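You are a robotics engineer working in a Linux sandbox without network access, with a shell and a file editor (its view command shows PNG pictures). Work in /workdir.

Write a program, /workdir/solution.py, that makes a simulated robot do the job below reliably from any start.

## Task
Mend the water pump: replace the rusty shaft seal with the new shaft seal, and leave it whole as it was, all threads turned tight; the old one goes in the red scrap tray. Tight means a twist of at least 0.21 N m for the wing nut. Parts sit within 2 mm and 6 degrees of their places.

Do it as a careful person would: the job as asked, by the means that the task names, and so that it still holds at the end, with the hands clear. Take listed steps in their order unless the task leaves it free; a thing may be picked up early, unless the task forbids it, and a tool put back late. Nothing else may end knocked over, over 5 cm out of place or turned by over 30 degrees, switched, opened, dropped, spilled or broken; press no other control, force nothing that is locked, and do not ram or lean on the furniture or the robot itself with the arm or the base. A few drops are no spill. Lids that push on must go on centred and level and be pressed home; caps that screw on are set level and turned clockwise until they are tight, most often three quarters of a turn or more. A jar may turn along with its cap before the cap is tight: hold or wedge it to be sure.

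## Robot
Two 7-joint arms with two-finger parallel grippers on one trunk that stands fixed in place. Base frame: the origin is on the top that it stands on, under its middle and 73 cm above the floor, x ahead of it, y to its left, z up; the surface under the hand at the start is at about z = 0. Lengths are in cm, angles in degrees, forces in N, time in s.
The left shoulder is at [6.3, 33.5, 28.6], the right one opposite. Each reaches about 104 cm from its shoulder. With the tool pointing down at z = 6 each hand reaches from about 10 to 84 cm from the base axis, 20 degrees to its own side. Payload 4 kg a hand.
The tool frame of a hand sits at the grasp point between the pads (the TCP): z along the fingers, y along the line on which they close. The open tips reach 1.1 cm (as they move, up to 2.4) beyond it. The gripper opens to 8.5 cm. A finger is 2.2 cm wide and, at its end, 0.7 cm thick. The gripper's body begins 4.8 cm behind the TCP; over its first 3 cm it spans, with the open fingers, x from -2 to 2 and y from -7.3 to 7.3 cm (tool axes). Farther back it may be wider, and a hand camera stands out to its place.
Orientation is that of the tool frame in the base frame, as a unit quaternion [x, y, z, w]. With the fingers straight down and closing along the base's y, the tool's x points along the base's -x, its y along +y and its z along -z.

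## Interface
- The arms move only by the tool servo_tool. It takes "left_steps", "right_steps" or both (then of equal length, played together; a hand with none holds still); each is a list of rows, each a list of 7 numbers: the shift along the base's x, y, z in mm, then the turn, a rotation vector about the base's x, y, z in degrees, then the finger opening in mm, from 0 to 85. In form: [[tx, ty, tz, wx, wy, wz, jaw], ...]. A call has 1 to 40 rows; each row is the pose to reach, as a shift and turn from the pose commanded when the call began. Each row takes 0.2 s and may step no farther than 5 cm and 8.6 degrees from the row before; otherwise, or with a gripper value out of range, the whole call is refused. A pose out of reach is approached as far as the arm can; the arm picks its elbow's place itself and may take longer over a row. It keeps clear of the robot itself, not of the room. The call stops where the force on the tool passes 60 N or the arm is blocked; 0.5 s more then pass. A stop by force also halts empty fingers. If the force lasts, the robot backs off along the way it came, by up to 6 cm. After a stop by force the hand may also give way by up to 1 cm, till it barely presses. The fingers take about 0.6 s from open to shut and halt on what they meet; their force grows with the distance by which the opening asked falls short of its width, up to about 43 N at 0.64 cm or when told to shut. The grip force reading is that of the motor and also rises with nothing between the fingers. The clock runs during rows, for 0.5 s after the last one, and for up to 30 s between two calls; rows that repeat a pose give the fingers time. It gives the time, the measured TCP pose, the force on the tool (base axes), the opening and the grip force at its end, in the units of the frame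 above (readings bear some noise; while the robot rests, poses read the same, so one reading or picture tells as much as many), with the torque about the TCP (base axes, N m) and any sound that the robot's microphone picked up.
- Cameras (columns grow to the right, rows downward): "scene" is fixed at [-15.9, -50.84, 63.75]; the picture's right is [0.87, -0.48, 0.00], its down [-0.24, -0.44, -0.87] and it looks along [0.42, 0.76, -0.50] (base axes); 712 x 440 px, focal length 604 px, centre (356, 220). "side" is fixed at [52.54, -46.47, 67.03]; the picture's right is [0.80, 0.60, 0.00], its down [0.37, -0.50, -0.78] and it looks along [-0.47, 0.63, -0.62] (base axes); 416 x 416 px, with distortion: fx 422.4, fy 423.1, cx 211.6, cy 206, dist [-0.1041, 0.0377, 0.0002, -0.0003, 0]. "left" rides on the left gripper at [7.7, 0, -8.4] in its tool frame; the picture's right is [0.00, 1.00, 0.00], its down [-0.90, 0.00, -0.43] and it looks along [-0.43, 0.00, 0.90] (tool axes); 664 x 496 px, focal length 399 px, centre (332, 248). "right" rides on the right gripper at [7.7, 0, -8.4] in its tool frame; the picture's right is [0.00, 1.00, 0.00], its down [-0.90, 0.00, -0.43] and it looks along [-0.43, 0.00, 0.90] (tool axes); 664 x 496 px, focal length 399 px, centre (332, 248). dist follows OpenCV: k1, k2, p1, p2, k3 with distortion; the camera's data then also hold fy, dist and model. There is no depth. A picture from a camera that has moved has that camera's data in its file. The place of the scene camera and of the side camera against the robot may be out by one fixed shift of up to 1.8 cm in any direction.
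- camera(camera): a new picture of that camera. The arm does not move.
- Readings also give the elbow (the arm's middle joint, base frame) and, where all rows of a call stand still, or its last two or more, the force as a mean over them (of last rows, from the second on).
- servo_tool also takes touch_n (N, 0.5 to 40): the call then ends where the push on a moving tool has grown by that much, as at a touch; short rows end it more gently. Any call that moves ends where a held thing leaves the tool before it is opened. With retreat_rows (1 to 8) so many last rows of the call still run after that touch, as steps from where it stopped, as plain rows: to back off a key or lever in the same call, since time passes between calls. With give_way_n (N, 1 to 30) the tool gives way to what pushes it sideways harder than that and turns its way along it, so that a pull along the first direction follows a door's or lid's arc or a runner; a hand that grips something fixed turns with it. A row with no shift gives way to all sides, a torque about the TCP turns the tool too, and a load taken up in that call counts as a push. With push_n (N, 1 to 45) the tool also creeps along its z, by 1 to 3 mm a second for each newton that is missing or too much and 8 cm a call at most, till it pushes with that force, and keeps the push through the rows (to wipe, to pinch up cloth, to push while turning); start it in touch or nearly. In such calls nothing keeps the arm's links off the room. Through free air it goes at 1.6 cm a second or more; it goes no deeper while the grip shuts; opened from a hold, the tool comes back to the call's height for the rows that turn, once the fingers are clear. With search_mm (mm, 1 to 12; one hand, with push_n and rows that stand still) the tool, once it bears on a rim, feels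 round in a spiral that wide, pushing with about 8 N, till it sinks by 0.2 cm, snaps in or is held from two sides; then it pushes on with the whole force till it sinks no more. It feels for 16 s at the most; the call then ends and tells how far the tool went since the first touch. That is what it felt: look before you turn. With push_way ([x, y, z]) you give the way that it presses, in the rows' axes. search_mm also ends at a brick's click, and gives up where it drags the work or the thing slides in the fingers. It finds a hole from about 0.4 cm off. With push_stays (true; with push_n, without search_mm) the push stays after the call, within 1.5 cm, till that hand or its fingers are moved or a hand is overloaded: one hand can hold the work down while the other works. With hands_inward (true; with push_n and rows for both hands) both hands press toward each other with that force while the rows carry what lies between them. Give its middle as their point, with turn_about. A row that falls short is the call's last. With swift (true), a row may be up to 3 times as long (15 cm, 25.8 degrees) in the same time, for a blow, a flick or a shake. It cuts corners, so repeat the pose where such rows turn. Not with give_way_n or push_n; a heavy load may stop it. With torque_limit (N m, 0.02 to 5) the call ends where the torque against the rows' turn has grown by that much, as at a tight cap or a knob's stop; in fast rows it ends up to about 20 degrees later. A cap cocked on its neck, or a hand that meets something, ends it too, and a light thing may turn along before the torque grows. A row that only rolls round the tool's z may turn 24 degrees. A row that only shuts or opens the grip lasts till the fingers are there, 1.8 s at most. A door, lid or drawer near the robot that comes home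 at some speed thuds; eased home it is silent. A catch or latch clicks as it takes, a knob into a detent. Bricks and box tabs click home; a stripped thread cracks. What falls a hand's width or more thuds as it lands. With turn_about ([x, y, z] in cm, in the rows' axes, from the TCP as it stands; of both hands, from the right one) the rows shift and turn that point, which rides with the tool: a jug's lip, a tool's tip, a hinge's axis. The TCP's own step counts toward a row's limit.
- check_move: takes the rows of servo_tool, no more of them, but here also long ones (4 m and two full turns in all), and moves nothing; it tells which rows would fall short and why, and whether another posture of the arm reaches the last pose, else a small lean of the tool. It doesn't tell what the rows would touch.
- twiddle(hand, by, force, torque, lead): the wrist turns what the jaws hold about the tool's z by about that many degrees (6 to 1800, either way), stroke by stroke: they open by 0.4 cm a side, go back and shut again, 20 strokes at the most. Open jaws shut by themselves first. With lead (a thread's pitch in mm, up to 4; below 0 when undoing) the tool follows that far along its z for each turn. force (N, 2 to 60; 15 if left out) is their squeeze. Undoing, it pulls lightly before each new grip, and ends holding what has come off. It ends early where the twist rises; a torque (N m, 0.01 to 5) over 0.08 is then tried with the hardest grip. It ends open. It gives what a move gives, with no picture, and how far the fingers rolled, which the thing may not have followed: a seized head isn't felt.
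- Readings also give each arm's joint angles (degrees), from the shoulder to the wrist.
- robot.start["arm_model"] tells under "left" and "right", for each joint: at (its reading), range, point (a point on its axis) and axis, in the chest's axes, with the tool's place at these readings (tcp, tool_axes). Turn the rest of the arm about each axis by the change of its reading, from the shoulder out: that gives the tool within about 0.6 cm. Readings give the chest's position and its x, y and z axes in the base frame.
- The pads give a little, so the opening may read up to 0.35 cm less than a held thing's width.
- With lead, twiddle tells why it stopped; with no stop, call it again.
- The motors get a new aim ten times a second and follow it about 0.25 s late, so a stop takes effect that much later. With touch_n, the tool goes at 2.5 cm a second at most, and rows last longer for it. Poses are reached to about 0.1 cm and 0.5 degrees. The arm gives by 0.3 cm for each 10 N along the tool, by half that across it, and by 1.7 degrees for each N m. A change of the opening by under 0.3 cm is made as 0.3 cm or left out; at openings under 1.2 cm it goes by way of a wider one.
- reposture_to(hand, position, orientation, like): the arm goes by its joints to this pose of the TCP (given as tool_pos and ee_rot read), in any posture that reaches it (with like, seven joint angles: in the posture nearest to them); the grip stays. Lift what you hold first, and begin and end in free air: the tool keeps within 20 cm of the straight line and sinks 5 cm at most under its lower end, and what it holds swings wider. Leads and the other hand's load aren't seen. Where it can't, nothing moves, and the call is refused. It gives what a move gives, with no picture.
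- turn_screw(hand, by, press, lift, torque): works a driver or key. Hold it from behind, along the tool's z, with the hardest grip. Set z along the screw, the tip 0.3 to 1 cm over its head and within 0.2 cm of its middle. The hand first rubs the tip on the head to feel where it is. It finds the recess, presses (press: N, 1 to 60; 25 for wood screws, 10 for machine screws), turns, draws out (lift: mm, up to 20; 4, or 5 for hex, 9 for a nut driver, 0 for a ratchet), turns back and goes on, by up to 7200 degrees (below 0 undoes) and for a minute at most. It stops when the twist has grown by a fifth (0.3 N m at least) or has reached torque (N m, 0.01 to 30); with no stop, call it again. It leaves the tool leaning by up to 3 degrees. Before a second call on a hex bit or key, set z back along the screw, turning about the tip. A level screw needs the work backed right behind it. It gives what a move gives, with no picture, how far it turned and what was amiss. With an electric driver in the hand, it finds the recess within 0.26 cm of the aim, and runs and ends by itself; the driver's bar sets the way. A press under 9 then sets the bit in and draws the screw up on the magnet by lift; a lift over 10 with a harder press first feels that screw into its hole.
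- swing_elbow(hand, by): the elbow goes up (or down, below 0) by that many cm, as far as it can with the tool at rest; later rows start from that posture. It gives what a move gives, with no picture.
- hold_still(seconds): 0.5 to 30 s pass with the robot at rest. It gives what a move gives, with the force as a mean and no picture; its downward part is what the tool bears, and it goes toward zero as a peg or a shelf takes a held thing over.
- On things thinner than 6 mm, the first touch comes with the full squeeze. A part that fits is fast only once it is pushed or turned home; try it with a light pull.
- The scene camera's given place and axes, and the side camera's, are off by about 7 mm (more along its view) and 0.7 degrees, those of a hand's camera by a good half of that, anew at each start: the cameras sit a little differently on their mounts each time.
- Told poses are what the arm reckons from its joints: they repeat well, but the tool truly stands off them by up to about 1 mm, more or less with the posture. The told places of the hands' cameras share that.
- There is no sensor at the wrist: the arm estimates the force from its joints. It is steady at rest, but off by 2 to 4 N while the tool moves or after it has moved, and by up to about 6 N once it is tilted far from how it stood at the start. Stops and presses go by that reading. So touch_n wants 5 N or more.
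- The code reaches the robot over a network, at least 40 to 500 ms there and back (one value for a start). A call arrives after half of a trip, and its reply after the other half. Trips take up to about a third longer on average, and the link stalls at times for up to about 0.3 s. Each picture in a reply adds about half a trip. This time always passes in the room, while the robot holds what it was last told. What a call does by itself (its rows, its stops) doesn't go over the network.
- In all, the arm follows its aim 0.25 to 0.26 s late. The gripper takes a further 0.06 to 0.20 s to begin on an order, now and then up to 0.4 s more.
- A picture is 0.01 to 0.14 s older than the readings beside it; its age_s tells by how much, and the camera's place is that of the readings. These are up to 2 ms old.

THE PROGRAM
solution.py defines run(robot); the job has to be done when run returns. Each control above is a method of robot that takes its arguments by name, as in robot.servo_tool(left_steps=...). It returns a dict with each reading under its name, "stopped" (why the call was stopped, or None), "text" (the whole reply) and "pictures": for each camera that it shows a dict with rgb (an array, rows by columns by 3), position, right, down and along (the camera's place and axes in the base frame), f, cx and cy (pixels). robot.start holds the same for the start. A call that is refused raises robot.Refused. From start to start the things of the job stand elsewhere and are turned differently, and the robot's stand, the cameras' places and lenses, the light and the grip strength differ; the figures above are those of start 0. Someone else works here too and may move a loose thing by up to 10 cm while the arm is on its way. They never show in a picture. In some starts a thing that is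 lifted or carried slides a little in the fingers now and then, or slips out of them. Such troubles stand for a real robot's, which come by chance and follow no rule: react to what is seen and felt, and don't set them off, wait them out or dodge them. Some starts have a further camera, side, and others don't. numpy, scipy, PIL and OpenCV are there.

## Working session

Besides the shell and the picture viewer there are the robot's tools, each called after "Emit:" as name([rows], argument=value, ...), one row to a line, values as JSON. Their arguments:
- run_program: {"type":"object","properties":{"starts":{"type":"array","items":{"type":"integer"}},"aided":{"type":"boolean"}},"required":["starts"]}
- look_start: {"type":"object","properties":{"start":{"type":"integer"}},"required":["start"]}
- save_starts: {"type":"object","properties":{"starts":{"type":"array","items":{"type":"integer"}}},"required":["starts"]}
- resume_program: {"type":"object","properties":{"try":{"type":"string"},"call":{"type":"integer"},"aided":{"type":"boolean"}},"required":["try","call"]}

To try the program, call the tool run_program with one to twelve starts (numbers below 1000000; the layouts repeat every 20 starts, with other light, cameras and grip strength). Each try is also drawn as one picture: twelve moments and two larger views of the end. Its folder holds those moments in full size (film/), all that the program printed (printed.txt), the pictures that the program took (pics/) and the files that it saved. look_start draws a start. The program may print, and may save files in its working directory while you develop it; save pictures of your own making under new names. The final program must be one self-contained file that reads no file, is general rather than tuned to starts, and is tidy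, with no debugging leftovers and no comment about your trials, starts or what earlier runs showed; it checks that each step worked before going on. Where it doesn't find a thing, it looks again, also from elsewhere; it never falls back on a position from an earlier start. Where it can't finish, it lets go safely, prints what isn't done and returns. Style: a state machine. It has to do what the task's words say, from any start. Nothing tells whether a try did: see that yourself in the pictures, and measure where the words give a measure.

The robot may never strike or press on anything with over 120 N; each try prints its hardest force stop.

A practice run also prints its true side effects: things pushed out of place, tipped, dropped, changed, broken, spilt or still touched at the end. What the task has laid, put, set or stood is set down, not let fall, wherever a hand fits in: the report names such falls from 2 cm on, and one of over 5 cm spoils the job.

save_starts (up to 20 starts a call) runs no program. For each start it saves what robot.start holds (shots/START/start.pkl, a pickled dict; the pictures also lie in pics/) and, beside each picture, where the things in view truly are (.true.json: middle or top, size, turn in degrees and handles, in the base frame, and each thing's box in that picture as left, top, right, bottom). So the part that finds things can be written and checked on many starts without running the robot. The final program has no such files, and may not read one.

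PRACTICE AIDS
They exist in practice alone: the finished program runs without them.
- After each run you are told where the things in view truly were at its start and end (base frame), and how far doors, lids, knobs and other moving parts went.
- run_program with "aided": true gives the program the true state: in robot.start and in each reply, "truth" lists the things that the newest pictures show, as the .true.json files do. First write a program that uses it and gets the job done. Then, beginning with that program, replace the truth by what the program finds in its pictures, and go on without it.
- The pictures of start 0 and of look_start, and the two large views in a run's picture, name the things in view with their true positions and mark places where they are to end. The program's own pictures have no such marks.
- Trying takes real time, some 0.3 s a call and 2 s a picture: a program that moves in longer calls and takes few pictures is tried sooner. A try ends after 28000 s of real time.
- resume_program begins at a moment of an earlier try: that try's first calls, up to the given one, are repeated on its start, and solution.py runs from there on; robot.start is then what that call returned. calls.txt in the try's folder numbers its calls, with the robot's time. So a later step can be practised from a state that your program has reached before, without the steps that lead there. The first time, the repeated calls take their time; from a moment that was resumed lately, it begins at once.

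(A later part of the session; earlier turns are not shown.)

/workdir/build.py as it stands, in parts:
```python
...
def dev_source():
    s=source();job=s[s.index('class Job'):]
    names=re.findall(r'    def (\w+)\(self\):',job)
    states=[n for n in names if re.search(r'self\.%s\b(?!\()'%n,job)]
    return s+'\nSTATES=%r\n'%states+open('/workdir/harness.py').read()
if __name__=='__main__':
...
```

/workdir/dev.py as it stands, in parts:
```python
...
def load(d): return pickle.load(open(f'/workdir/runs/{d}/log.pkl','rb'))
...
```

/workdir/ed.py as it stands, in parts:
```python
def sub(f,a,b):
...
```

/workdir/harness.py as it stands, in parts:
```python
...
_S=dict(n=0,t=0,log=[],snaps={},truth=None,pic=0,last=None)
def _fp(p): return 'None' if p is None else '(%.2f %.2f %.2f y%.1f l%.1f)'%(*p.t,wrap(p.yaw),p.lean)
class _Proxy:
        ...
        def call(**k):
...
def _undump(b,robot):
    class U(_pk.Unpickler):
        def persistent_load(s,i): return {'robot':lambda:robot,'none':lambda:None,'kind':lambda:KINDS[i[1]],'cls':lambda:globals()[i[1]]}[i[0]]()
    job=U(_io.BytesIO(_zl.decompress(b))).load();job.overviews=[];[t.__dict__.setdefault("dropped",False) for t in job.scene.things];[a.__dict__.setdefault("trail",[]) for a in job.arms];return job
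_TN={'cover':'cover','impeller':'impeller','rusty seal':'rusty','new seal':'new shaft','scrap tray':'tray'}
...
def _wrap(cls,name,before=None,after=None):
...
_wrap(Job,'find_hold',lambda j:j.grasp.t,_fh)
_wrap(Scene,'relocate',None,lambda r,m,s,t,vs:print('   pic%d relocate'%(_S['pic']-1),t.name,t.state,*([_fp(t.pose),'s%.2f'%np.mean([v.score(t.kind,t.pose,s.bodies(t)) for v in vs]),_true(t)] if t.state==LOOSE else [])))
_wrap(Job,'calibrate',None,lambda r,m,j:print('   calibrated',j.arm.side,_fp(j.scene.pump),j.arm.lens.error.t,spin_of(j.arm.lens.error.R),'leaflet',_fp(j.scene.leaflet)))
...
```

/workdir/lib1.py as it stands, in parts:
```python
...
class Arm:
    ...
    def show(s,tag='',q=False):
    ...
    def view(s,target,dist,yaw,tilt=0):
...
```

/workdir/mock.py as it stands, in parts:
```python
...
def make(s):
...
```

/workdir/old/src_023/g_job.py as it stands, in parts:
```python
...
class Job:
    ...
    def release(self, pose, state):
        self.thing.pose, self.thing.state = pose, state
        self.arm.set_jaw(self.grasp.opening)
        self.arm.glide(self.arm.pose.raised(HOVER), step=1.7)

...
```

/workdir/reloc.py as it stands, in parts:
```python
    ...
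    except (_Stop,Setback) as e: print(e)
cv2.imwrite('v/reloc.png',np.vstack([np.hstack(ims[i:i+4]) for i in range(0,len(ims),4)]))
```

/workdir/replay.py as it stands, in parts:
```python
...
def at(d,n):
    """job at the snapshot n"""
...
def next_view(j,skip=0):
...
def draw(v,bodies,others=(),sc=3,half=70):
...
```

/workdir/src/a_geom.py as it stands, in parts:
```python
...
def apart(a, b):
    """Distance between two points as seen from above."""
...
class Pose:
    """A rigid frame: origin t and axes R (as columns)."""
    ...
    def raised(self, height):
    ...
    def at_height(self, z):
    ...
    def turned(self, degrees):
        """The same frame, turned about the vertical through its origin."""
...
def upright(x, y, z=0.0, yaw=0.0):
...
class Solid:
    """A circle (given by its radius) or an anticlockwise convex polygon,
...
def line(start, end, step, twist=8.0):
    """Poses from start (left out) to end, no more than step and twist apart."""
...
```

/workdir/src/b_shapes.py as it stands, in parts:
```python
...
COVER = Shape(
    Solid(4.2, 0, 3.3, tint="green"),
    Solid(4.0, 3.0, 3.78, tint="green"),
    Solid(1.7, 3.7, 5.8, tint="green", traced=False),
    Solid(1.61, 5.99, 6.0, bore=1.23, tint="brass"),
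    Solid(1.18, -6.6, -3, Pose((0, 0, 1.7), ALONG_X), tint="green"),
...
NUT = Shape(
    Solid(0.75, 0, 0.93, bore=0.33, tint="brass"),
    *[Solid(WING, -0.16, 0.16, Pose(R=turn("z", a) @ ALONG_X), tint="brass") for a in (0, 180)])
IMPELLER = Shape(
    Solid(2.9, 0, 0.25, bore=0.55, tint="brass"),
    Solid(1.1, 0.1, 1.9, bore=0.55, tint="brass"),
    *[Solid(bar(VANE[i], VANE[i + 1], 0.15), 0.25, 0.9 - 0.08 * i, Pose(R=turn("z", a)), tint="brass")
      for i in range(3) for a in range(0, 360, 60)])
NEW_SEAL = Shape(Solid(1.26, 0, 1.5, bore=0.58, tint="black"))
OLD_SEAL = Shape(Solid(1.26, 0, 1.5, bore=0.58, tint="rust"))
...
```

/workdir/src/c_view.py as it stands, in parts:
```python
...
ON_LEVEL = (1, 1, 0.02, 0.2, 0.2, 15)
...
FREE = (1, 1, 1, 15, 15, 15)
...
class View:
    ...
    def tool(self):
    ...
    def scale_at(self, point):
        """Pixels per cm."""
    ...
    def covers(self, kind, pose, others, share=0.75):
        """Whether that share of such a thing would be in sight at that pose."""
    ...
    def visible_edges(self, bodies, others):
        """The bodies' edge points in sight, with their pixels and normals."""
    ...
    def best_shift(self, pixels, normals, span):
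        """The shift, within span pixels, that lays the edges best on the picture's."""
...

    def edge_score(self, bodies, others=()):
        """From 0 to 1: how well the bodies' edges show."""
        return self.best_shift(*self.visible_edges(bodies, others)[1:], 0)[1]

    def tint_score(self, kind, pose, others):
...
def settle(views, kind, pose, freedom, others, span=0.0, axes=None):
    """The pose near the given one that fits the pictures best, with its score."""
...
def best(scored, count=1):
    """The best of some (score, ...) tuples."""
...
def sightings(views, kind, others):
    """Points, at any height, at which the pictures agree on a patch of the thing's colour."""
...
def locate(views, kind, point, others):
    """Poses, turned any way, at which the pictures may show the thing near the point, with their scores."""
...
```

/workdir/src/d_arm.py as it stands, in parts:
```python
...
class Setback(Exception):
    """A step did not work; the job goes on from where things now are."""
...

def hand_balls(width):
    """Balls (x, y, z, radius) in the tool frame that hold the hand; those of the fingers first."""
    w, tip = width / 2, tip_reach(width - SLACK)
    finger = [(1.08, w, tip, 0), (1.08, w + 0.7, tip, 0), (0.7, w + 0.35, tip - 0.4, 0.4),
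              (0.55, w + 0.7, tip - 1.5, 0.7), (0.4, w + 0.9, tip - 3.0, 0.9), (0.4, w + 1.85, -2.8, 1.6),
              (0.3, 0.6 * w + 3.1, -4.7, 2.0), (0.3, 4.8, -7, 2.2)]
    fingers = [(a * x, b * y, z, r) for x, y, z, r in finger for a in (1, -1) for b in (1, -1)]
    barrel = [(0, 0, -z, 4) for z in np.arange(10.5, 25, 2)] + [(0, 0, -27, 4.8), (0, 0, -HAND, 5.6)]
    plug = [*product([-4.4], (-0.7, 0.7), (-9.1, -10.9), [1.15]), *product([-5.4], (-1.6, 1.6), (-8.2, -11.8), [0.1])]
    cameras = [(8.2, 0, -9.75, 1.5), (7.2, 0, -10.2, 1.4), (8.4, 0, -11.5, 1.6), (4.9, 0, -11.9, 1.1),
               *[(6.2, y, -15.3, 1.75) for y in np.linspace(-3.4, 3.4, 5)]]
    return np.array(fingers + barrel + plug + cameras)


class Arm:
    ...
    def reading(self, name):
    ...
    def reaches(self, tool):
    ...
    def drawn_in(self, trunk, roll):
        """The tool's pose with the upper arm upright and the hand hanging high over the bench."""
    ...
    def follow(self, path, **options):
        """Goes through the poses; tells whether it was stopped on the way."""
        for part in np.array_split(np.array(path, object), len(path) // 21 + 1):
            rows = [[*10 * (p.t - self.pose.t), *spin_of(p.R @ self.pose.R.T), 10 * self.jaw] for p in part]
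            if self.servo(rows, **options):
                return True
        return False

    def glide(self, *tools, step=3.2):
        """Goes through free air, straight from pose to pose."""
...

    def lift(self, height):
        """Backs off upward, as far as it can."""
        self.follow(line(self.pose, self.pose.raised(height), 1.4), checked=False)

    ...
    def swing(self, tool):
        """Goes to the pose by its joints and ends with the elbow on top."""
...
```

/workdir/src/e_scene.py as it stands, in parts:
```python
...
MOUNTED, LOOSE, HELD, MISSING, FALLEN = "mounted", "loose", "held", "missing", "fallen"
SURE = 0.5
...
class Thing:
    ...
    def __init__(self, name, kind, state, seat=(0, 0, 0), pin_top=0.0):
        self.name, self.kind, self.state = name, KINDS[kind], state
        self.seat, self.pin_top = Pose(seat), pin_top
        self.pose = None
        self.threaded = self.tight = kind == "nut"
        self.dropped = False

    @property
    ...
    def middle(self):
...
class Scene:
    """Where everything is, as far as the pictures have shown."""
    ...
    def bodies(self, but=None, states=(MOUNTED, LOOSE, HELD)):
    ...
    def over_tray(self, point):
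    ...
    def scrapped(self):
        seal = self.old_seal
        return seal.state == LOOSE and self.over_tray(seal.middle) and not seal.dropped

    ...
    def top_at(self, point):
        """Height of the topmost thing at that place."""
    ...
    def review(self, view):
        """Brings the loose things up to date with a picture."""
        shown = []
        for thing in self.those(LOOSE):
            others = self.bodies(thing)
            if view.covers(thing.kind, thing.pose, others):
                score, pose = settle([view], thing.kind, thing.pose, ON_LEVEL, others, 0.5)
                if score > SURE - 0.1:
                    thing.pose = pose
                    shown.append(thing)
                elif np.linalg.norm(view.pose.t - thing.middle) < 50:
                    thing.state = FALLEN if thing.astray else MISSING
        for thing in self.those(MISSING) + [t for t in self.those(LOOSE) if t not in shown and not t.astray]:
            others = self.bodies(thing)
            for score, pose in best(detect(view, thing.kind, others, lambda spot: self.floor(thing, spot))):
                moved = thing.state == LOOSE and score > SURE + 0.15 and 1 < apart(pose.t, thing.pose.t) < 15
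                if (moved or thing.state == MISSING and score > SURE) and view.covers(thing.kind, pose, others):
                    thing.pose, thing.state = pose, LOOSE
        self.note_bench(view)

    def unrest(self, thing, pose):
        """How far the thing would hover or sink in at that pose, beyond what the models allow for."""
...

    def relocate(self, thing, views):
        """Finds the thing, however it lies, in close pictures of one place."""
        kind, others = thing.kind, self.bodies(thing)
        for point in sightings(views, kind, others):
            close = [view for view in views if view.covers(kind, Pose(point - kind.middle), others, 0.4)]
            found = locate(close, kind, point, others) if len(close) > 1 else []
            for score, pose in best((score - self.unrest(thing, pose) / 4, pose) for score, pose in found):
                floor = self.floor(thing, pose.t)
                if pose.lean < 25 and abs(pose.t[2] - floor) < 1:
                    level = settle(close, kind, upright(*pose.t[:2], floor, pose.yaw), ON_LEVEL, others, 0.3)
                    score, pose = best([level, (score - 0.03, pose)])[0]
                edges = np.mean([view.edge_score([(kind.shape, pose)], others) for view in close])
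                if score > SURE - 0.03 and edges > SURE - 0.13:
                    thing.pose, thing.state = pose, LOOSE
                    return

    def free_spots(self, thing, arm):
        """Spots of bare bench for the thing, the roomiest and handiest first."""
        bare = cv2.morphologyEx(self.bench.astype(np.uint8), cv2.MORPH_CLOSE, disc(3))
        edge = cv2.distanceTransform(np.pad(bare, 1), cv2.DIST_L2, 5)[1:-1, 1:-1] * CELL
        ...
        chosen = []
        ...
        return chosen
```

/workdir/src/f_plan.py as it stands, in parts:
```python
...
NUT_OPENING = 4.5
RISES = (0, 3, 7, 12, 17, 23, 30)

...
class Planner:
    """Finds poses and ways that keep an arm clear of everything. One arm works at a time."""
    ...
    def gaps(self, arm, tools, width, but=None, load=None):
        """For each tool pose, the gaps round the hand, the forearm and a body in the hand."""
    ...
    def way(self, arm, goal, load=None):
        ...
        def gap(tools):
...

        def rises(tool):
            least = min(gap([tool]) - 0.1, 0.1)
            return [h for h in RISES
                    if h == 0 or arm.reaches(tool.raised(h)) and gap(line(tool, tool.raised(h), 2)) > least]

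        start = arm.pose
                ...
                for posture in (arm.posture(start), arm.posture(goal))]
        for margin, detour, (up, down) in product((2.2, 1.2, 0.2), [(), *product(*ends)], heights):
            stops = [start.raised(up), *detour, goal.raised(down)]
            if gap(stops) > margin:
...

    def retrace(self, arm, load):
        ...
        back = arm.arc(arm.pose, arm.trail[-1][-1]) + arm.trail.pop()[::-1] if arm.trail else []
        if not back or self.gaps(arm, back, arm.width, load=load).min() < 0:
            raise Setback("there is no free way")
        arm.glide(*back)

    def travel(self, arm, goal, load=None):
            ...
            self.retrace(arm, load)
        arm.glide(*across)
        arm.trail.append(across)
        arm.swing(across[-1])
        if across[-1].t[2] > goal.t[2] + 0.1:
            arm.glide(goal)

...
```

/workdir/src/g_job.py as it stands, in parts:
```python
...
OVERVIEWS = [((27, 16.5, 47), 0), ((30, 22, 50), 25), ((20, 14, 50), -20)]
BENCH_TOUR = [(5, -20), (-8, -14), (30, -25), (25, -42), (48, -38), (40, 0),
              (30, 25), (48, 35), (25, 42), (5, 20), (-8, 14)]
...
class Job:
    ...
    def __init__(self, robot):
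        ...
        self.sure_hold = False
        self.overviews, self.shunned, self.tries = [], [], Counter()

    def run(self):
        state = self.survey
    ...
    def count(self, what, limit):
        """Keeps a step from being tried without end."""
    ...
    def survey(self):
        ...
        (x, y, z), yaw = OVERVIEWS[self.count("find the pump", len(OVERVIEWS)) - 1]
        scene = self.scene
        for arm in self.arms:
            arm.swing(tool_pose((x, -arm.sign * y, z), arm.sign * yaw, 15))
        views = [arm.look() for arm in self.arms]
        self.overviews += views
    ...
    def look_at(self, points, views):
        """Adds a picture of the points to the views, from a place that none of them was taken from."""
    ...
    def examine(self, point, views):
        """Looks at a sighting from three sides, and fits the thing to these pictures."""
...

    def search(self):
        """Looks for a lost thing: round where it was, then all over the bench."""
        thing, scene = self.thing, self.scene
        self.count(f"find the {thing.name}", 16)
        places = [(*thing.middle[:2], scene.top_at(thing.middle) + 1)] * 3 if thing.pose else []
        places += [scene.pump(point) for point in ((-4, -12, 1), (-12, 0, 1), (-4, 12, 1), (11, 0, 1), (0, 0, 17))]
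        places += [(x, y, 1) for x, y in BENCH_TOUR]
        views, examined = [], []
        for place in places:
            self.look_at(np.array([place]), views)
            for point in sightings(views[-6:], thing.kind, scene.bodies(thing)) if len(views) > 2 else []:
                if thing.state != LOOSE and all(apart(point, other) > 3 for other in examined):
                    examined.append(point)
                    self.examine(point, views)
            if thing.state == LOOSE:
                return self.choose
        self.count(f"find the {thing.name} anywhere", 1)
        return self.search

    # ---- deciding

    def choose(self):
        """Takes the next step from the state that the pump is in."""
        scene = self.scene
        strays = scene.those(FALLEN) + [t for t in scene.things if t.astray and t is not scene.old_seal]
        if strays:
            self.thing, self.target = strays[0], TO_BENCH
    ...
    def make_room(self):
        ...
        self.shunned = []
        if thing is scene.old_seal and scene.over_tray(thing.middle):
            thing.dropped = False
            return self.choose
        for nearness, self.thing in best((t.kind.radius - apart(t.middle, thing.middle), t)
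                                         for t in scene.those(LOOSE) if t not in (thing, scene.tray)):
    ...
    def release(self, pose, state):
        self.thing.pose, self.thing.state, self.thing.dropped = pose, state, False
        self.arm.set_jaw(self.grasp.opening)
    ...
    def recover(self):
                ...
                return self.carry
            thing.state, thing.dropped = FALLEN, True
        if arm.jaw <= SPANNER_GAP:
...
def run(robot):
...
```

View /workdir/v/a.png

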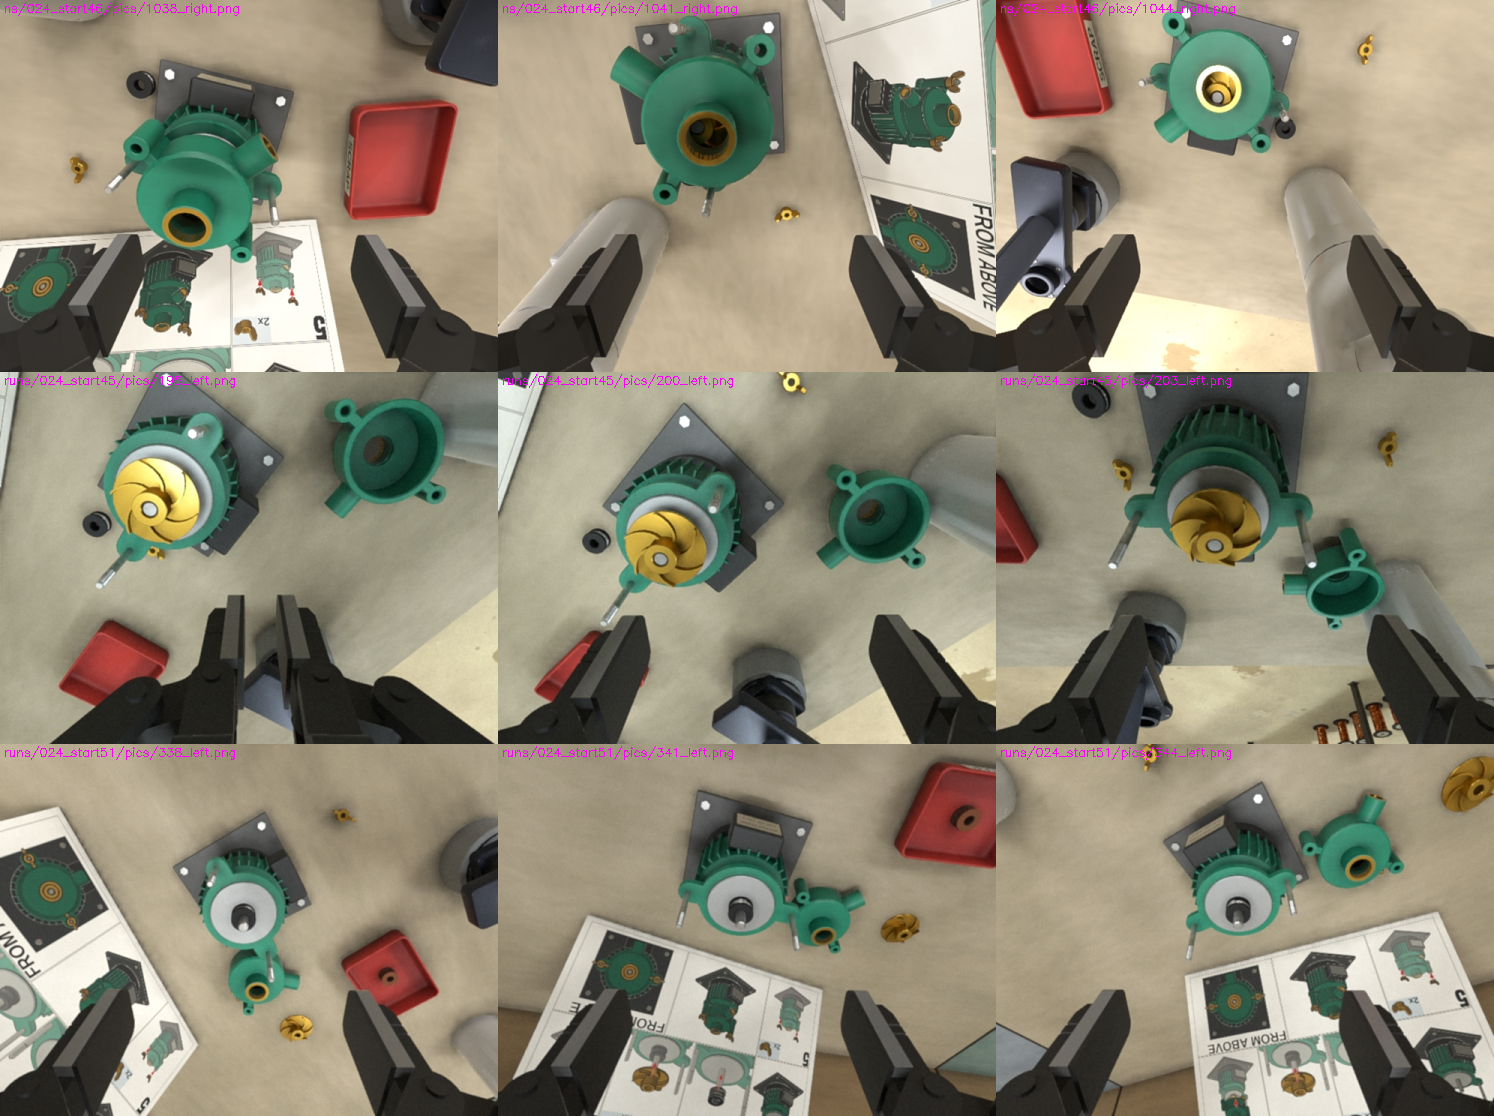

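```bash
cd /workdir && cat mock.py mk.sh mc.py ed.py
```

```text
import os;os.environ['OMP_NUM_THREADS']=os.environ['OPENBLAS_NUM_THREADS']='1'
from dev import *
import json,sys
def layout(s):
    T=json.load(open('/workdir/layouts.json'))[str(s)];T.setdefault('red scrap tray',dict(centre=[30,12],yaw=20));return T
class Robot:
    class Refused(Exception): pass
    def __init__(s):
        s.p={'left':tool_pose((35,13,44),0),'right':tool_pose((33,-17,43),0)};s.w={'left':8.5,'right':8.5};s.t=0;s.g=0;s.start=s.r()
    def r(s,stopped=None):
        d=dict(stopped=stopped,t=s.t,text='')
        for h in s.p: d.update({h+'_tool_pos':s.p[h].t,h+'_ee_rot':Rotation.from_matrix(s.p[h].R).as_quat(),h+'_width':s.w[h],h+'_grasp_force':s.g})
        return d
    def reposture_to(s,hand,position,orientation,like):
        s.p[hand]=Pose(position,Rotation.from_quat(orientation).as_matrix());s.t+=1.5;return s.r()
    def hold_still(s,seconds): return {**s.r(),'left_torque':[0,0,.5*(s.w['left']<2)]}
    def check_move(s,**k): return {'text':'every row is in reach'}
    def servo_tool(s,**k):
        h='left' if 'left_steps' in k else 'right';rows=np.array(k[h+'_steps']);assert 1<=len(rows)<=40
        d=np.diff(np.vstack([np.zeros(7),rows]),axis=0);assert np.linalg.norm(d[:,:3],axis=1).max()<=50
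        R=[np.eye(3)]+[spin(r[3:6]) for r in rows];a=max(np.linalg.norm(spin_of(x@y.T)) for x,y in zip(R,R[1:]))
        assert a<=8.6 or (a<24 and abs(rows[:,3:5]).max()==0),a
        p=s.p[h];s.p[h]=Pose(p.t+rows[-1,:3]/10,R[-1]@p.R);s.t+=.2*len(rows)+.8;j=s.job
        s.w[h]=rows[-1,6]/10 or j.grasp.width;f=sys._getframe();names=[]
        while f: names.append(f.f_code.co_name);f=f.f_back
        s.g=s.g+.5 if 'tighten' in names else 0
        if 'touch_n' in k and j.thing.state==HELD and rows[-1,2]<0: s.p[h]=s.p[h].at_height((j.goal@j.grasp).t[2]);return s.r('touch')
        return s.r()
class FV:
    def __init__(s,arm): s.tool=arm.pose;s.pose=arm.pose@CAMERA_MOUNT
Arm.look=lambda a:FV(a)
Scene.review=lambda s,v,*a:s.those(LOOSE)
Scene.refit_pump=lambda *a:None
def _i(s,v,t): t.pose=t.pose.at_height(min(t.pose.t[2],14.7));return 14.1 if sys._getframe(2).f_code.co_name=='tighten' else t.pose.t[2]
Scene.inspect=_i
Job.check_hold=lambda j,v:True
Job.find_hold=lambda j:j.carry
Job.calibrate=lambda j:setattr(j.arm.lens,'calibrated',True)
_rel=Job.release
def rel(j,p,st):
    t=j.goal@j.grasp;j.trace.append('%s>%s(%s %.0f,%.0f y%.0f t%.0f)'%(j.thing.name[:3],j.target[0],j.arm.side[0],*j.goal.t[:2],wrap(t.yaw),180-t.lean));_rel(j,j.goal if j.target==TO_OPEN else p,LOOSE if st==FALLEN else st)
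Job.release=rel
def make(s):
    T=layout(s);r=Robot();j=r.job=Job(r);sc=j.scene;j.trace=[]
    c=T['pump cover']['centre'];sc.place_pump(upright(round(c[0]+1.2),c[1]))
    t=T['leaflet'];sc.leaflet=upright(*t['centre'][:2],0,t['yaw']+90)@Pose((-9.3,0,0))
    t=T['red scrap tray'];sc.tray.pose=upright(*t['centre'][:2],0,t['yaw']);sc.tray.state=LOOSE
    t=T.get('new shaft seal',{'centre':[30,-28]});sc.new_seal.pose=upright(*t['centre'][:2]);sc.new_seal.state=LOOSE
    sc.bench=(abs(MAP[...,1])<47)&(MAP[...,0]>2)&(MAP[...,0]<42)
    j.arm=j.main_arm=min(j.arms,key=lambda arm:abs(apart(arm.shoulder,sc.pump.t)-48));j.arm.lens.calibrated=True
    j.survey=j.choose
    return j
if __name__=='__main__':
    for s in map(int,sys.argv[1:]):
        j=make(s);t=time.time();sc=j.scene
        print(s,sc.pump.t[:2],sc.new_seal.pose.t[:2],[np.round(j.planner.sweep(j.arm,n) or 0) for n in sc.nuts],end=' ')
        j.run();print('   ',' '.join(j.trace),'t%.0f cpu%.0f'%(j.robot.t,time.time()-t))
python3 mock.py 0 1 2 3 4 5 6 7 8 9 > /tmp/m1 2>&1 & python3 mock.py 10 11 12 13 14 15 16 17 18 19 > /tmp/m2 2>&1; wait; cat /tmp/m1 /tmp/m2 | tr '\n' '~' | sed 's/The [a-z]* wing nut took a twist of 0.50 N m.~//g; s/The pump is mended.~/OK/g' | tr '~' '\n' | sed 's/array//g; s/fir>b.*rus>t/rus>t/; s/imp>p.* t\([0-9]* cpu\)/ t\1/' | cut -c1-200
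"""mc.py first last: fallen things, kinematic test"""
from mock import *
import io,contextlib
def case(seed):
    g=np.random.default_rng(seed);j=make(seed%20);sc=j.scene
    name,lean=[('nut',92),('nut',92),('nut',110),('nut',25),('nut',0),('new_seal',90),('new_seal',0),('old_seal',90),('impeller',180),('impeller',138),('impeller',8),('cover',90),('cover',180 if seed<30 else 0),('cover',137),('cover',6)][g.integers(15)]
    th=sc.nuts[0] if name=='nut' else getattr(sc,name)
    class Done(Exception): pass
    ch=j.choose;phase=[0]
    def choose():
        nxt=ch()
        if phase[0]==0 and j.thing is th and nxt==j.plan:
            phase[0]=1;j.trace.clear();th.state=HELD
            while 1:
                a=g.uniform(0,6.28);p=sc.pump((0,0,0))+g.uniform(6,20)*np.array([np.cos(a),np.sin(a),0])
                spin_=g.uniform(-20,20) if name=='nut' and lean>60 else g.uniform(0,360)
                if name=='cover' and lean==90: spin_=g.choice([0,20,-20,135,-135])
                pose=upright(*p[:2],sc.floor(th,p),g.uniform(0,360))@th.kind.grounded(turn('y',lean)@turn('z',spin_))
                if distance_to(sc.bodies(th),pose(th.kind.shape.corners),1).min()>-.01: break
            th.pose,th.state=pose,LOOSE;j.info='%s l%d at %s (pump%+.0f%+.0f)'%(name,lean,p[:2].round(),*(p-sc.pump.t)[:2]);j.t0=time.time();return choose
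        if phase[0]==1:
            if name=='old_seal':
                if sc.scrapped(): raise Done()
            elif not th.astray:
                j.thing,j.target=th,TO_PUMP
                if th.state==MOUNTED: raise Done()
                if name=='impeller' or name=='cover': sc.old_seal.state=MISSING
                return j.plan
        return nxt
    j.choose=j.survey=choose;o=io.StringIO()
    with contextlib.redirect_stdout(o):
        try: j.run();ok='FAIL'
        except Done: ok='ok'
    msgs=Counter(l[:60] for l in o.getvalue().split('\n') if l and not l.startswith('Not done'))
    print(seed,ok,getattr(j,'info','?'),' '.join(t[3:] for t in j.trace)[:130],'cpu%.0f'%(time.time()-getattr(j,'t0',0)),dict(msgs) or '',flush=True)
    return j
if __name__=='__main__':
    a=sys.argv[1:]
    for s in (range(*map(int,a[0].split(':'))) if ':' in a[0] else map(int,a)): case(s)
def sub(f,a,b):
    f=f if '/' in f or f.endswith('.py') else [g for g in __import__('glob').glob('/workdir/src/%s_*.py'%f)][0]
    s=open(f).read();assert s.count(a)==1,(f,s.count(a),a);open(f,'w').write(s.replace(a,b))
```

```bash
cd /workdir && cp -r src old/src_024 && cat > hts.py <<'E'
from mock import *
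import io,contextlib
_w=Planner.way
def way(p,arm,goal,load=None):
    r=_w(p,arm,goal,load)
    if load and r and sys._getframe(1).f_code.co_name=='travel':
        path=line(arm.pose,r[0],3.2)+[q for a,b in zip(r,r[1:]) for q in line(a,b,3.2,8.4)]+line(r[-1],goal,3.2)
        z=np.array([(t@load[1])(load[0].corners)[:,2].min() for t in path])
        H.append('%.0f/%d/%d'%(z.max(),len(z),(z>10).sum()));A.append((z.max(),len(z),(z>10).sum(),z.mean()))
    return r
Planner.way=way;A=[]
for s in map(int,sys.argv[1:]):
    H=[];j=make(s)
    with contextlib.redirect_stdout(io.StringIO()): j.run()
    print(s,j.scene.pump.t[:2],' '.join(H))
print(np.mean(A,0))
E
(python3 hts.py 0 1 2 3 4 5 6 7 8 9 > /tmp/h1 & python3 hts.py 10 11 12 13 14 15 16 17 18 19 > /tmp/h2; wait; cat /tmp/h1 /tmp/h2)
```

```text
0 [24. -7.] 18/10/7 19/19/17 28/33/31 17/12/10 20/17/15 19/14/12 19/12/9 26/36/34 19/20/18 21/21/18
1 [24. -7.] 18/10/7 18/15/12 19/25/23 17/12/10 18/15/13 19/14/12 19/12/9 21/25/21 19/20/18 18/20/16
2 [ 29. -12.] 18/11/9 18/23/21 18/12/10 20/16/14 20/18/14 19/13/8 20/17/15 21/12/9 21/15/11 19/13/11
3 [29. -2.] 18/10/7 18/16/14 18/14/12 17/18/16 20/15/13 19/15/13 19/18/14 19/16/14 21/16/13 21/18/12
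4 [24. -7.] 18/10/7 18/16/14 19/25/23 17/12/10 18/15/13 19/11/9 19/12/9 21/25/21 19/20/18 18/18/14
5 [ 24. -12.] 18/8/5 18/13/11 22/31/29 17/11/9 20/20/18 19/13/11 16/11/9 25/33/31 19/21/19 19/14/12
6 [ 19. -17.] 18/13/10 18/19/17 35/36/34 17/16/14 20/16/14 28/34/30 32/29/27 19/15/12 32/36/34 41/43/41 19/25/23
7 [ 19. -17.] 22/25/23 18/14/12 19/22/20 24/16/12 20/19/17 25/18/16 19/20/18 20/24/22 19/18/16 21/18/11
8 [24. -7.] 18/10/7 26/31/29 22/17/14 17/12/10 18/17/15 19/14/12 19/12/9 21/19/16 19/20/18 25/29/27
9 [ 29. -12.] 18/11/9 18/11/9 18/12/10 20/21/11 20/15/13 19/19/17 19/22/18 18/13/11 21/15/11 19/19/17
[20.262 18.04  15.446 15.833]
10 [29. -7.] 18/10/7 18/23/21 18/13/11 17/15/13 17/20/18 19/16/14 19/15/11 21/13/10 19/20/18 19/13/11
11 [ 29. -12.] 18/17/15 18/22/20 19/19/17 20/22/12 20/22/20 20/17/15 19/24/19 20/20/18 21/13/10 21/12/9
12 [ 24. -17.] 41/39/36 18/10/7 18/25/22 20/16/12 20/16/14 19/16/14 19/18/14 21/24/15 21/15/12 21/16/11
13 [ 24. -12.] 18/16/14 18/12/10 19/24/22 20/15/11 20/15/13 20/16/14 19/17/13 21/23/19 18/13/11 21/16/11
14 [24. -7.] 18/10/7 18/23/21 22/21/16 17/12/10 20/18/10 19/15/13 19/12/9 21/21/17 19/20/18 19/13/11
15 [ 29. -17.] 18/18/16 18/10/8 18/27/24 20/18/15 20/19/17 20/18/16 19/19/17 18/28/26 18/15/13 21/17/14
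16 [ 29. -12.] 18/11/9 18/12/10 18/12/9 20/17/14 20/16/14 19/12/9 19/19/17 18/13/11 21/15/11 19/20/18
17 [ 29. -12.] 18/11/9 18/12/10 18/26/23 20/12/10 20/17/15 16/13/11 19/14/12 21/25/16 21/15/11 19/20/18
18 [ 29. -17.] 18/18/16 18/23/21 19/19/17 20/14/12 20/19/17 19/14/11 19/16/14 20/20/18 21/15/12 19/13/11
19 [ 19. -12.] 18/11/8 18/25/23 18/28/25 20/12/9 20/16/9 16/10/7 19/11/7 20/31/29 21/18/15 19/15/13
[19.469 17.22  14.33  14.934]
```

```bash
cd /workdir && python3 - <<'E'
from ed import sub
# dropped logic out
sub('e','''        self.dropped = False
''','')
sub('e',''' and self.over_tray(seal.middle) and not seal.dropped''',''' and self.over_tray(seal.middle)''')
sub('g','''        if thing is scene.old_seal and scene.over_tray(thing.middle):
            thing.dropped = False
            return self.choose
''','')
sub('g','''self.thing.pose, self.thing.state, self.thing.dropped = pose, state, False''','''self.thing.pose, self.thing.state = pose, state''')
sub('g','''thing.state, thing.dropped = FALLEN, True''','''thing.state = FALLEN''')
# posture drift
sub('d','''    def lift(self, height):''','''    def cross(self, tools):
        """Glides through many poses, and brings the elbow back on top as it drifts."""
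        if abs(self.reading("joint angles")[2]) > 20:
            self.swing(self.pose)
        for part in parts(tools):
            self.glide(*part)
            self.swing(part[-1])

    def lift(self, height):''')
sub('d','''        for part in np.array_split(np.array(path, object), len(path) // 21 + 1):''','''        for part in parts(path):''')
sub('d','''def hand_balls(width):''','''def parts(path):
    """The path in equal pieces that each fit into one call."""
    return np.array_split(np.array(path, object), len(path) // 21 + 1)


def hand_balls(width):''')
sub('f','''            return [h for h in RISES
                    if h == 0 or arm.reaches(tool.raised(h)) and gap(line(tool, tool.raised(h), 2)) > least]
''','''            shafts = {h: line(tool, tool.raised(h), 2) for h in RISES}
            return [0] + [h for h, shaft in shafts.items() if all(map(arm.reaches, shaft)) and gap(shaft) > least]
''')
sub('f','RISES = (0, 3, 7,','RISES = (3, 7,')
sub('f','''        for margin, detour, (up, down) in product((2.2, 1.2, 0.2), [(), *product(*ends)], heights):
''','''        detours = list(product(*ends))
        choices = [(2.2, ()), (1.2, ()), *product((2.2, 1.2), detours), *product([0.2], [(), *detours])]
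        for (margin, detour), (up, down) in product(choices, heights):
''')
sub('f','''        if not back or self.gaps(arm, back, arm.width, load=load).min() < 0:
            raise Setback("there is no free way")
        arm.glide(*back)
''','''        cornered = not self.way(arm, arm.drawn_in(arm.sign * 55, 0), load)
        if not (cornered and back) or self.gaps(arm, back, arm.width, load=load).min() < 0:
            raise Setback("there is no free way")
        arm.cross(back)
''')
sub('f','''        arm.glide(*across)
        arm.trail.append(across)
        arm.swing(across[-1])
''','''        arm.cross(across)
        arm.trail.append(across)
''')
# cover rim
sub('b','''    Solid(4.2, 0, 3.3, tint="green"),
''','''    Solid(4.2, 0, 3.3, tint="green"),
    Solid(3.6, 0, 0.005),
''')
# search
s=open('src/g_job.py').read()
a=s.index('    def search(self):');b=s.index('    # ---- deciding')
s=s[:a]+'''    def search(self):
        """Lists where to look for a lost thing: round where it was, then all over the bench."""
        thing, scene = self.thing, self.scene
        self.count(f"find the {thing.name}", 12)
        self.tour = [(*thing.middle[:2], scene.top_at(thing.middle) + 1)] * 3 if thing.pose else []
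        self.tour += [scene.pump(point) for point in PUMP_TOUR] + [(x, y, 1) for x, y in BENCH_TOUR]
        self.views, self.examined = [], []
        return self.scan

    def scan(self):
        """Looks at the next place of the tour, and more closely at whatever may be the thing."""
        thing, scene, views = self.thing, self.scene, self.views
        self.look_at(np.array([self.tour.pop(0)]), views)
        if len(views) > 2 and thing.state != LOOSE:
            scene.find_on_pin(thing, views[-4:])
            for point in sightings(views[-6:], thing.kind, scene.bodies(thing)):
                if thing.state != LOOSE and all(apart(point, other) > 3 for other in self.examined):
                    self.examined.append(point)
                    self.examine(point, views)
        if thing.state == LOOSE:
            self.tour = []
        elif not self.tour:
            self.count(f"find the {thing.name} anywhere", 1)
        return self.choose

'''+s[b:]
open('src/g_job.py','w').write(s)
sub('g','''        scene = self.scene
        strays =''','''        scene = self.scene
        if self.tour:
            return self.scan
        strays =''')
sub('g','''        self.overviews, self.shunned, self.tries = [], [], Counter()
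''','''        self.overviews, self.shunned, self.tries = [], [], Counter()
        self.tour, self.views, self.examined = [], [], []
''')
sub('g','''BENCH_TOUR = ''','''PUMP_TOUR = [(-4, -12, 1), (-12, 0, 1), (-4, 12, 1), (11, 0, 1), (0, 0, 14)]
BENCH_TOUR = ''')
s=open('src/e_scene.py').read()
a=s.index('    def relocate(self');b=s.index('    def free_spots')
s=s[:a]+'''    def adopt(self, thing, views, found, least):
        """Takes the best of the scored poses as that of the lost thing, if its score is high enough."""
        kind, others = thing.kind, self.bodies(thing)
        for score, pose in best((score - self.unrest(thing, pose) / 4, pose) for score, pose in found):
            floor = self.floor(thing, pose.t)
            if pose.lean < 25 and abs(pose.t[2] - floor) < 1:
                level = settle(views, kind, upright(*pose.t[:2], floor, pose.yaw), ON_LEVEL, others, 0.3)
                score, pose = best([level, (score - 0.03, pose)])[0]
            edges = np.mean([view.edge_score([(kind.shape, pose)], others) for view in views])
            if score > least and edges > least - 0.1:
                thing.pose, thing.state = pose, LOOSE

    def find_on_pin(self, thing, views):
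        """Finds the thing if it has fallen over its shaft or stud."""
        kind, others, seat = thing.kind, self.bodies(thing), self.pump @ thing.seat
        views = [view for view in views if view.covers(kind, seat.at_height(thing.pin_top), others)]
        if len(views) > 1:
            guesses = [seat.raised(h).turned(yaw) for h in (0, 1.5, 3) for yaw in range(0, kind.period or 1, 12)]
            guesses = best(((sum(v.edge_score([(kind.shape, p)], others, 1) for v in views), p) for p in guesses), 5)
            self.adopt(thing, views, [settle(views, kind, p, FREE, others, 1) for _, p in guesses], SURE + 0.08)

    def relocate(self, thing, views):
        """Finds the thing, however it lies, in close pictures of one place."""
        kind, others = thing.kind, self.bodies(thing)
        for point in sightings(views, kind, others):
            close = [view for view in views if view.covers(kind, Pose(point - kind.middle), others, 0.4)]
            if len(close) > 1 and thing.state != LOOSE:
                self.adopt(thing, close, locate(close, kind, point, others), SURE - 0.03)

'''+s[b:]
open('src/e_scene.py','w').write(s)
sub('c','''    def edge_score(self, bodies, others=()):
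        """From 0 to 1: how well the bodies' edges show."""
        return self.best_shift(*self.visible_edges(bodies, others)[1:], 0)[1]
''','''    def edge_score(self, bodies, others=(), span=0.0):
        """From 0 to 1: how well the bodies' edges show, up to span cm aside."""
        _, pixels, normals = self.visible_edges(bodies, others)
        return self.best_shift(pixels, normals, span * self.scale_at(bodies[0][1].t))[1]
''')
sub('harness.py','''[t.__dict__.setdefault("dropped",False) for t in job.scene.things];''','''job.views=[];job.__dict__.setdefault("tour",[]);job.__dict__.setdefault("examined",[]);''')
sub('harness.py','''_wrap(Scene,'relocate',None,lambda r,m,s,t,vs:print('   pic%d relocate'%(_S['pic']-1),''','''_wrap(Scene,'adopt',None,lambda r,m,s,t,vs,f,l:(l<SURE or t.state==LOOSE) and print('   pic%d relocate'%(_S['pic']-1),''')
sub('mock.py',"h+'_width':s.w[h],","h+'_width':s.w[h],h+'_joint angles':[0]*7,")
E
cat > t13.py <<'E'
"""t13.py run:call:skip:n [pin|rel]: fits on the n pictures after a snapshot"""
from replay import *
ims=[];H={NUT:50,IMPELLER:75,COVER:150,NEW_SEAL:50,OLD_SEAL:50}
_ad=Scene.adopt
def ad(s,t,vs,found,least):
    o=s.bodies(t)
    for sc,p in best(found,3): print('     %.2f unrest %.2f edges %.2f'%(sc,s.unrest(t,p),np.mean([v.edge_score([(t.kind.shape,p)],o) for v in vs])),_fp(p),len(vs))
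    _ad(s,t,vs,found,least)
    if found:
        for v in (vs*3)[:3]: ims.append(draw(v,[(t.kind.shape,t.pose if t.state==LOOSE else best(found)[0][1])],o,sc=300/(2*H[t.kind.shape]),half=H[t.kind.shape]))
Scene.adopt=ad
for d in sys.argv[1:]:
    r,c,skip,n,how=d.split(':');j,name=at(r,int(c));th=j.thing
    vs=[next_view(j,int(skip))]+[next_view(j) for _ in range(int(n)-1)]
    t=time.time();print(d,th.name,th.state);getattr(j.scene,{'p':'find_on_pin','r':'relocate'}[how])(th,vs);print('   cpu %.0f'%(time.time()-t))
ims+=[ims[0]*0]*(-len(ims)%6)
cv2.imwrite('v/reloc.png',np.vstack([np.hstack(ims[i:i+6]) for i in range(0,len(ims),6)]))
E
python3 t13.py 024_start46:145:0:2:p 024_start51:289:0:3:p 024_start45:158:0:3:p 024_start45:158:0:3:r 024_start52:283:0:3:p 024_start52:283:0:3:r 024_start41:448:0:3:p 024_start56:357:0:3:p
```

```text
024_start46:145:0:2:p cover fallen
     0.67 unrest 0.00 edges 0.61 (19.56 -17.02 10.74 y-130.6 l5.0) 2
     0.59 unrest 0.00 edges 0.61 (19.55 -17.04 10.73 y-119.9 l5.0) 2
     0.56 unrest 0.00 edges 0.61 (19.54 -17.05 10.74 y61.5 l5.1) 2
   pic19 relocate cover loose (19.56 -17.02 10.74 y-130.6 l5.0) s0.67 err [ 1.69  0.13 -0.12] ty-40 tl5
   cpu 12
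024_start51:289:0:3:p new seal fallen
     0.71 unrest 0.00 edges 0.73 (29.07 -12.07 10.74 y-3.0 l1.1) 3
     0.70 unrest 0.00 edges 0.72 (29.08 -12.06 10.73 y-0.7 l1.4) 3
     0.35 unrest 0.00 edges 0.24 (29.00 -12.11 12.03 y0.6 l12.2) 3
   pic50 relocate new seal loose (29.07 -12.07 10.74 y-3.0 l1.1) s0.71 err [ 0.07 -0.08 -0.01] ty-101 tl0
   cpu 1
024_start45:158:0:3:p cover fallen
     0.14 unrest 0.00 edges 0.09 (24.47 -11.08 11.80 y118.4 l3.0) 2
     0.09 unrest 0.00 edges 0.05 (24.44 -12.67 10.49 y-69.8 l3.1) 2
     0.07 unrest 0.00 edges 0.08 (23.93 -12.65 10.78 y22.1 l4.3) 2
   cpu 14
024_start45:158:0:3:r cover fallen
     0.63 unrest 0.19 edges 0.38 (10.62 -24.44 2.15 y-89.5 l5.8) 3
     0.58 unrest 0.06 edges 0.27 (10.62 -24.35 2.19 y-92.6 l10.8) 3
     0.55 unrest 0.10 edges 0.24 (10.50 -24.82 2.40 y-90.4 l5.3) 3
   pic24 relocate cover loose (10.62 -24.44 2.15 y-89.5 l5.8) s0.63 err [-0.1  -0.05  2.25] ty90 tl180
   cpu 55
024_start52:283:0:3:p impeller fallen
     0.73 unrest 0.00 edges 0.49 (24.02 -17.02 13.48 y-0.9 l11.1) 3
     0.72 unrest 0.00 edges 0.50 (24.02 -17.03 13.48 y59.5 l11.3) 3
     0.72 unrest 0.00 edges 0.49 (24.02 -17.02 13.47 y-0.9 l11.2) 3
   pic48 relocate impeller loose (24.02 -17.02 13.48 y-0.9 l11.1) s0.73 err [-0.01 -0.04  0.01] ty1 tl11
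   cpu 8
024_start52:283:0:3:r impeller fallen
     0.74 unrest 0.00 edges 0.54 (24.01 -16.98 13.75 y-83.6 l169.8) 3
     0.74 unrest 0.00 edges 0.53 (24.01 -16.98 13.75 y-91.6 l169.8) 3
     0.74 unrest 0.00 edges 0.53 (24.01 -16.98 13.76 y-112.2 l169.4) 3
   pic48 relocate impeller loose (24.01 -16.98 13.75 y-83.6 l169.8) s0.74 err [ 0.05 -0.34 -1.58] ty1 tl11
   cpu 27
024_start41:448:0:3:p second wing nut fallen
     0.63 unrest 0.00 edges 0.48 (24.01 -1.31 14.68 y24.5 l1.9) 3
     0.63 unrest 0.00 edges 0.48 (24.01 -1.31 14.68 y24.7 l2.0) 3
     0.63 unrest 0.00 edges 0.48 (24.01 -1.31 14.68 y24.4 l1.9) 3
   pic83 relocate second wing nut loose (24.01 -1.31 14.68 y24.5 l1.9) s0.63 err [ 0.    0.06 -0.07] ty24 tl0
   cpu 3
024_start56:357:0:3:p cover fallen
     0.20 unrest 0.39 edges 0.13 (28.89 -11.97 8.51 y-168.5 l5.4) 2
     0.16 unrest 0.00 edges 0.12 (29.42 -12.36 11.43 y-155.1 l3.5) 2
     0.15 unrest 0.00 edges 0.10 (29.76 -11.25 11.96 y23.9 l2.8) 2
   cpu 12
```

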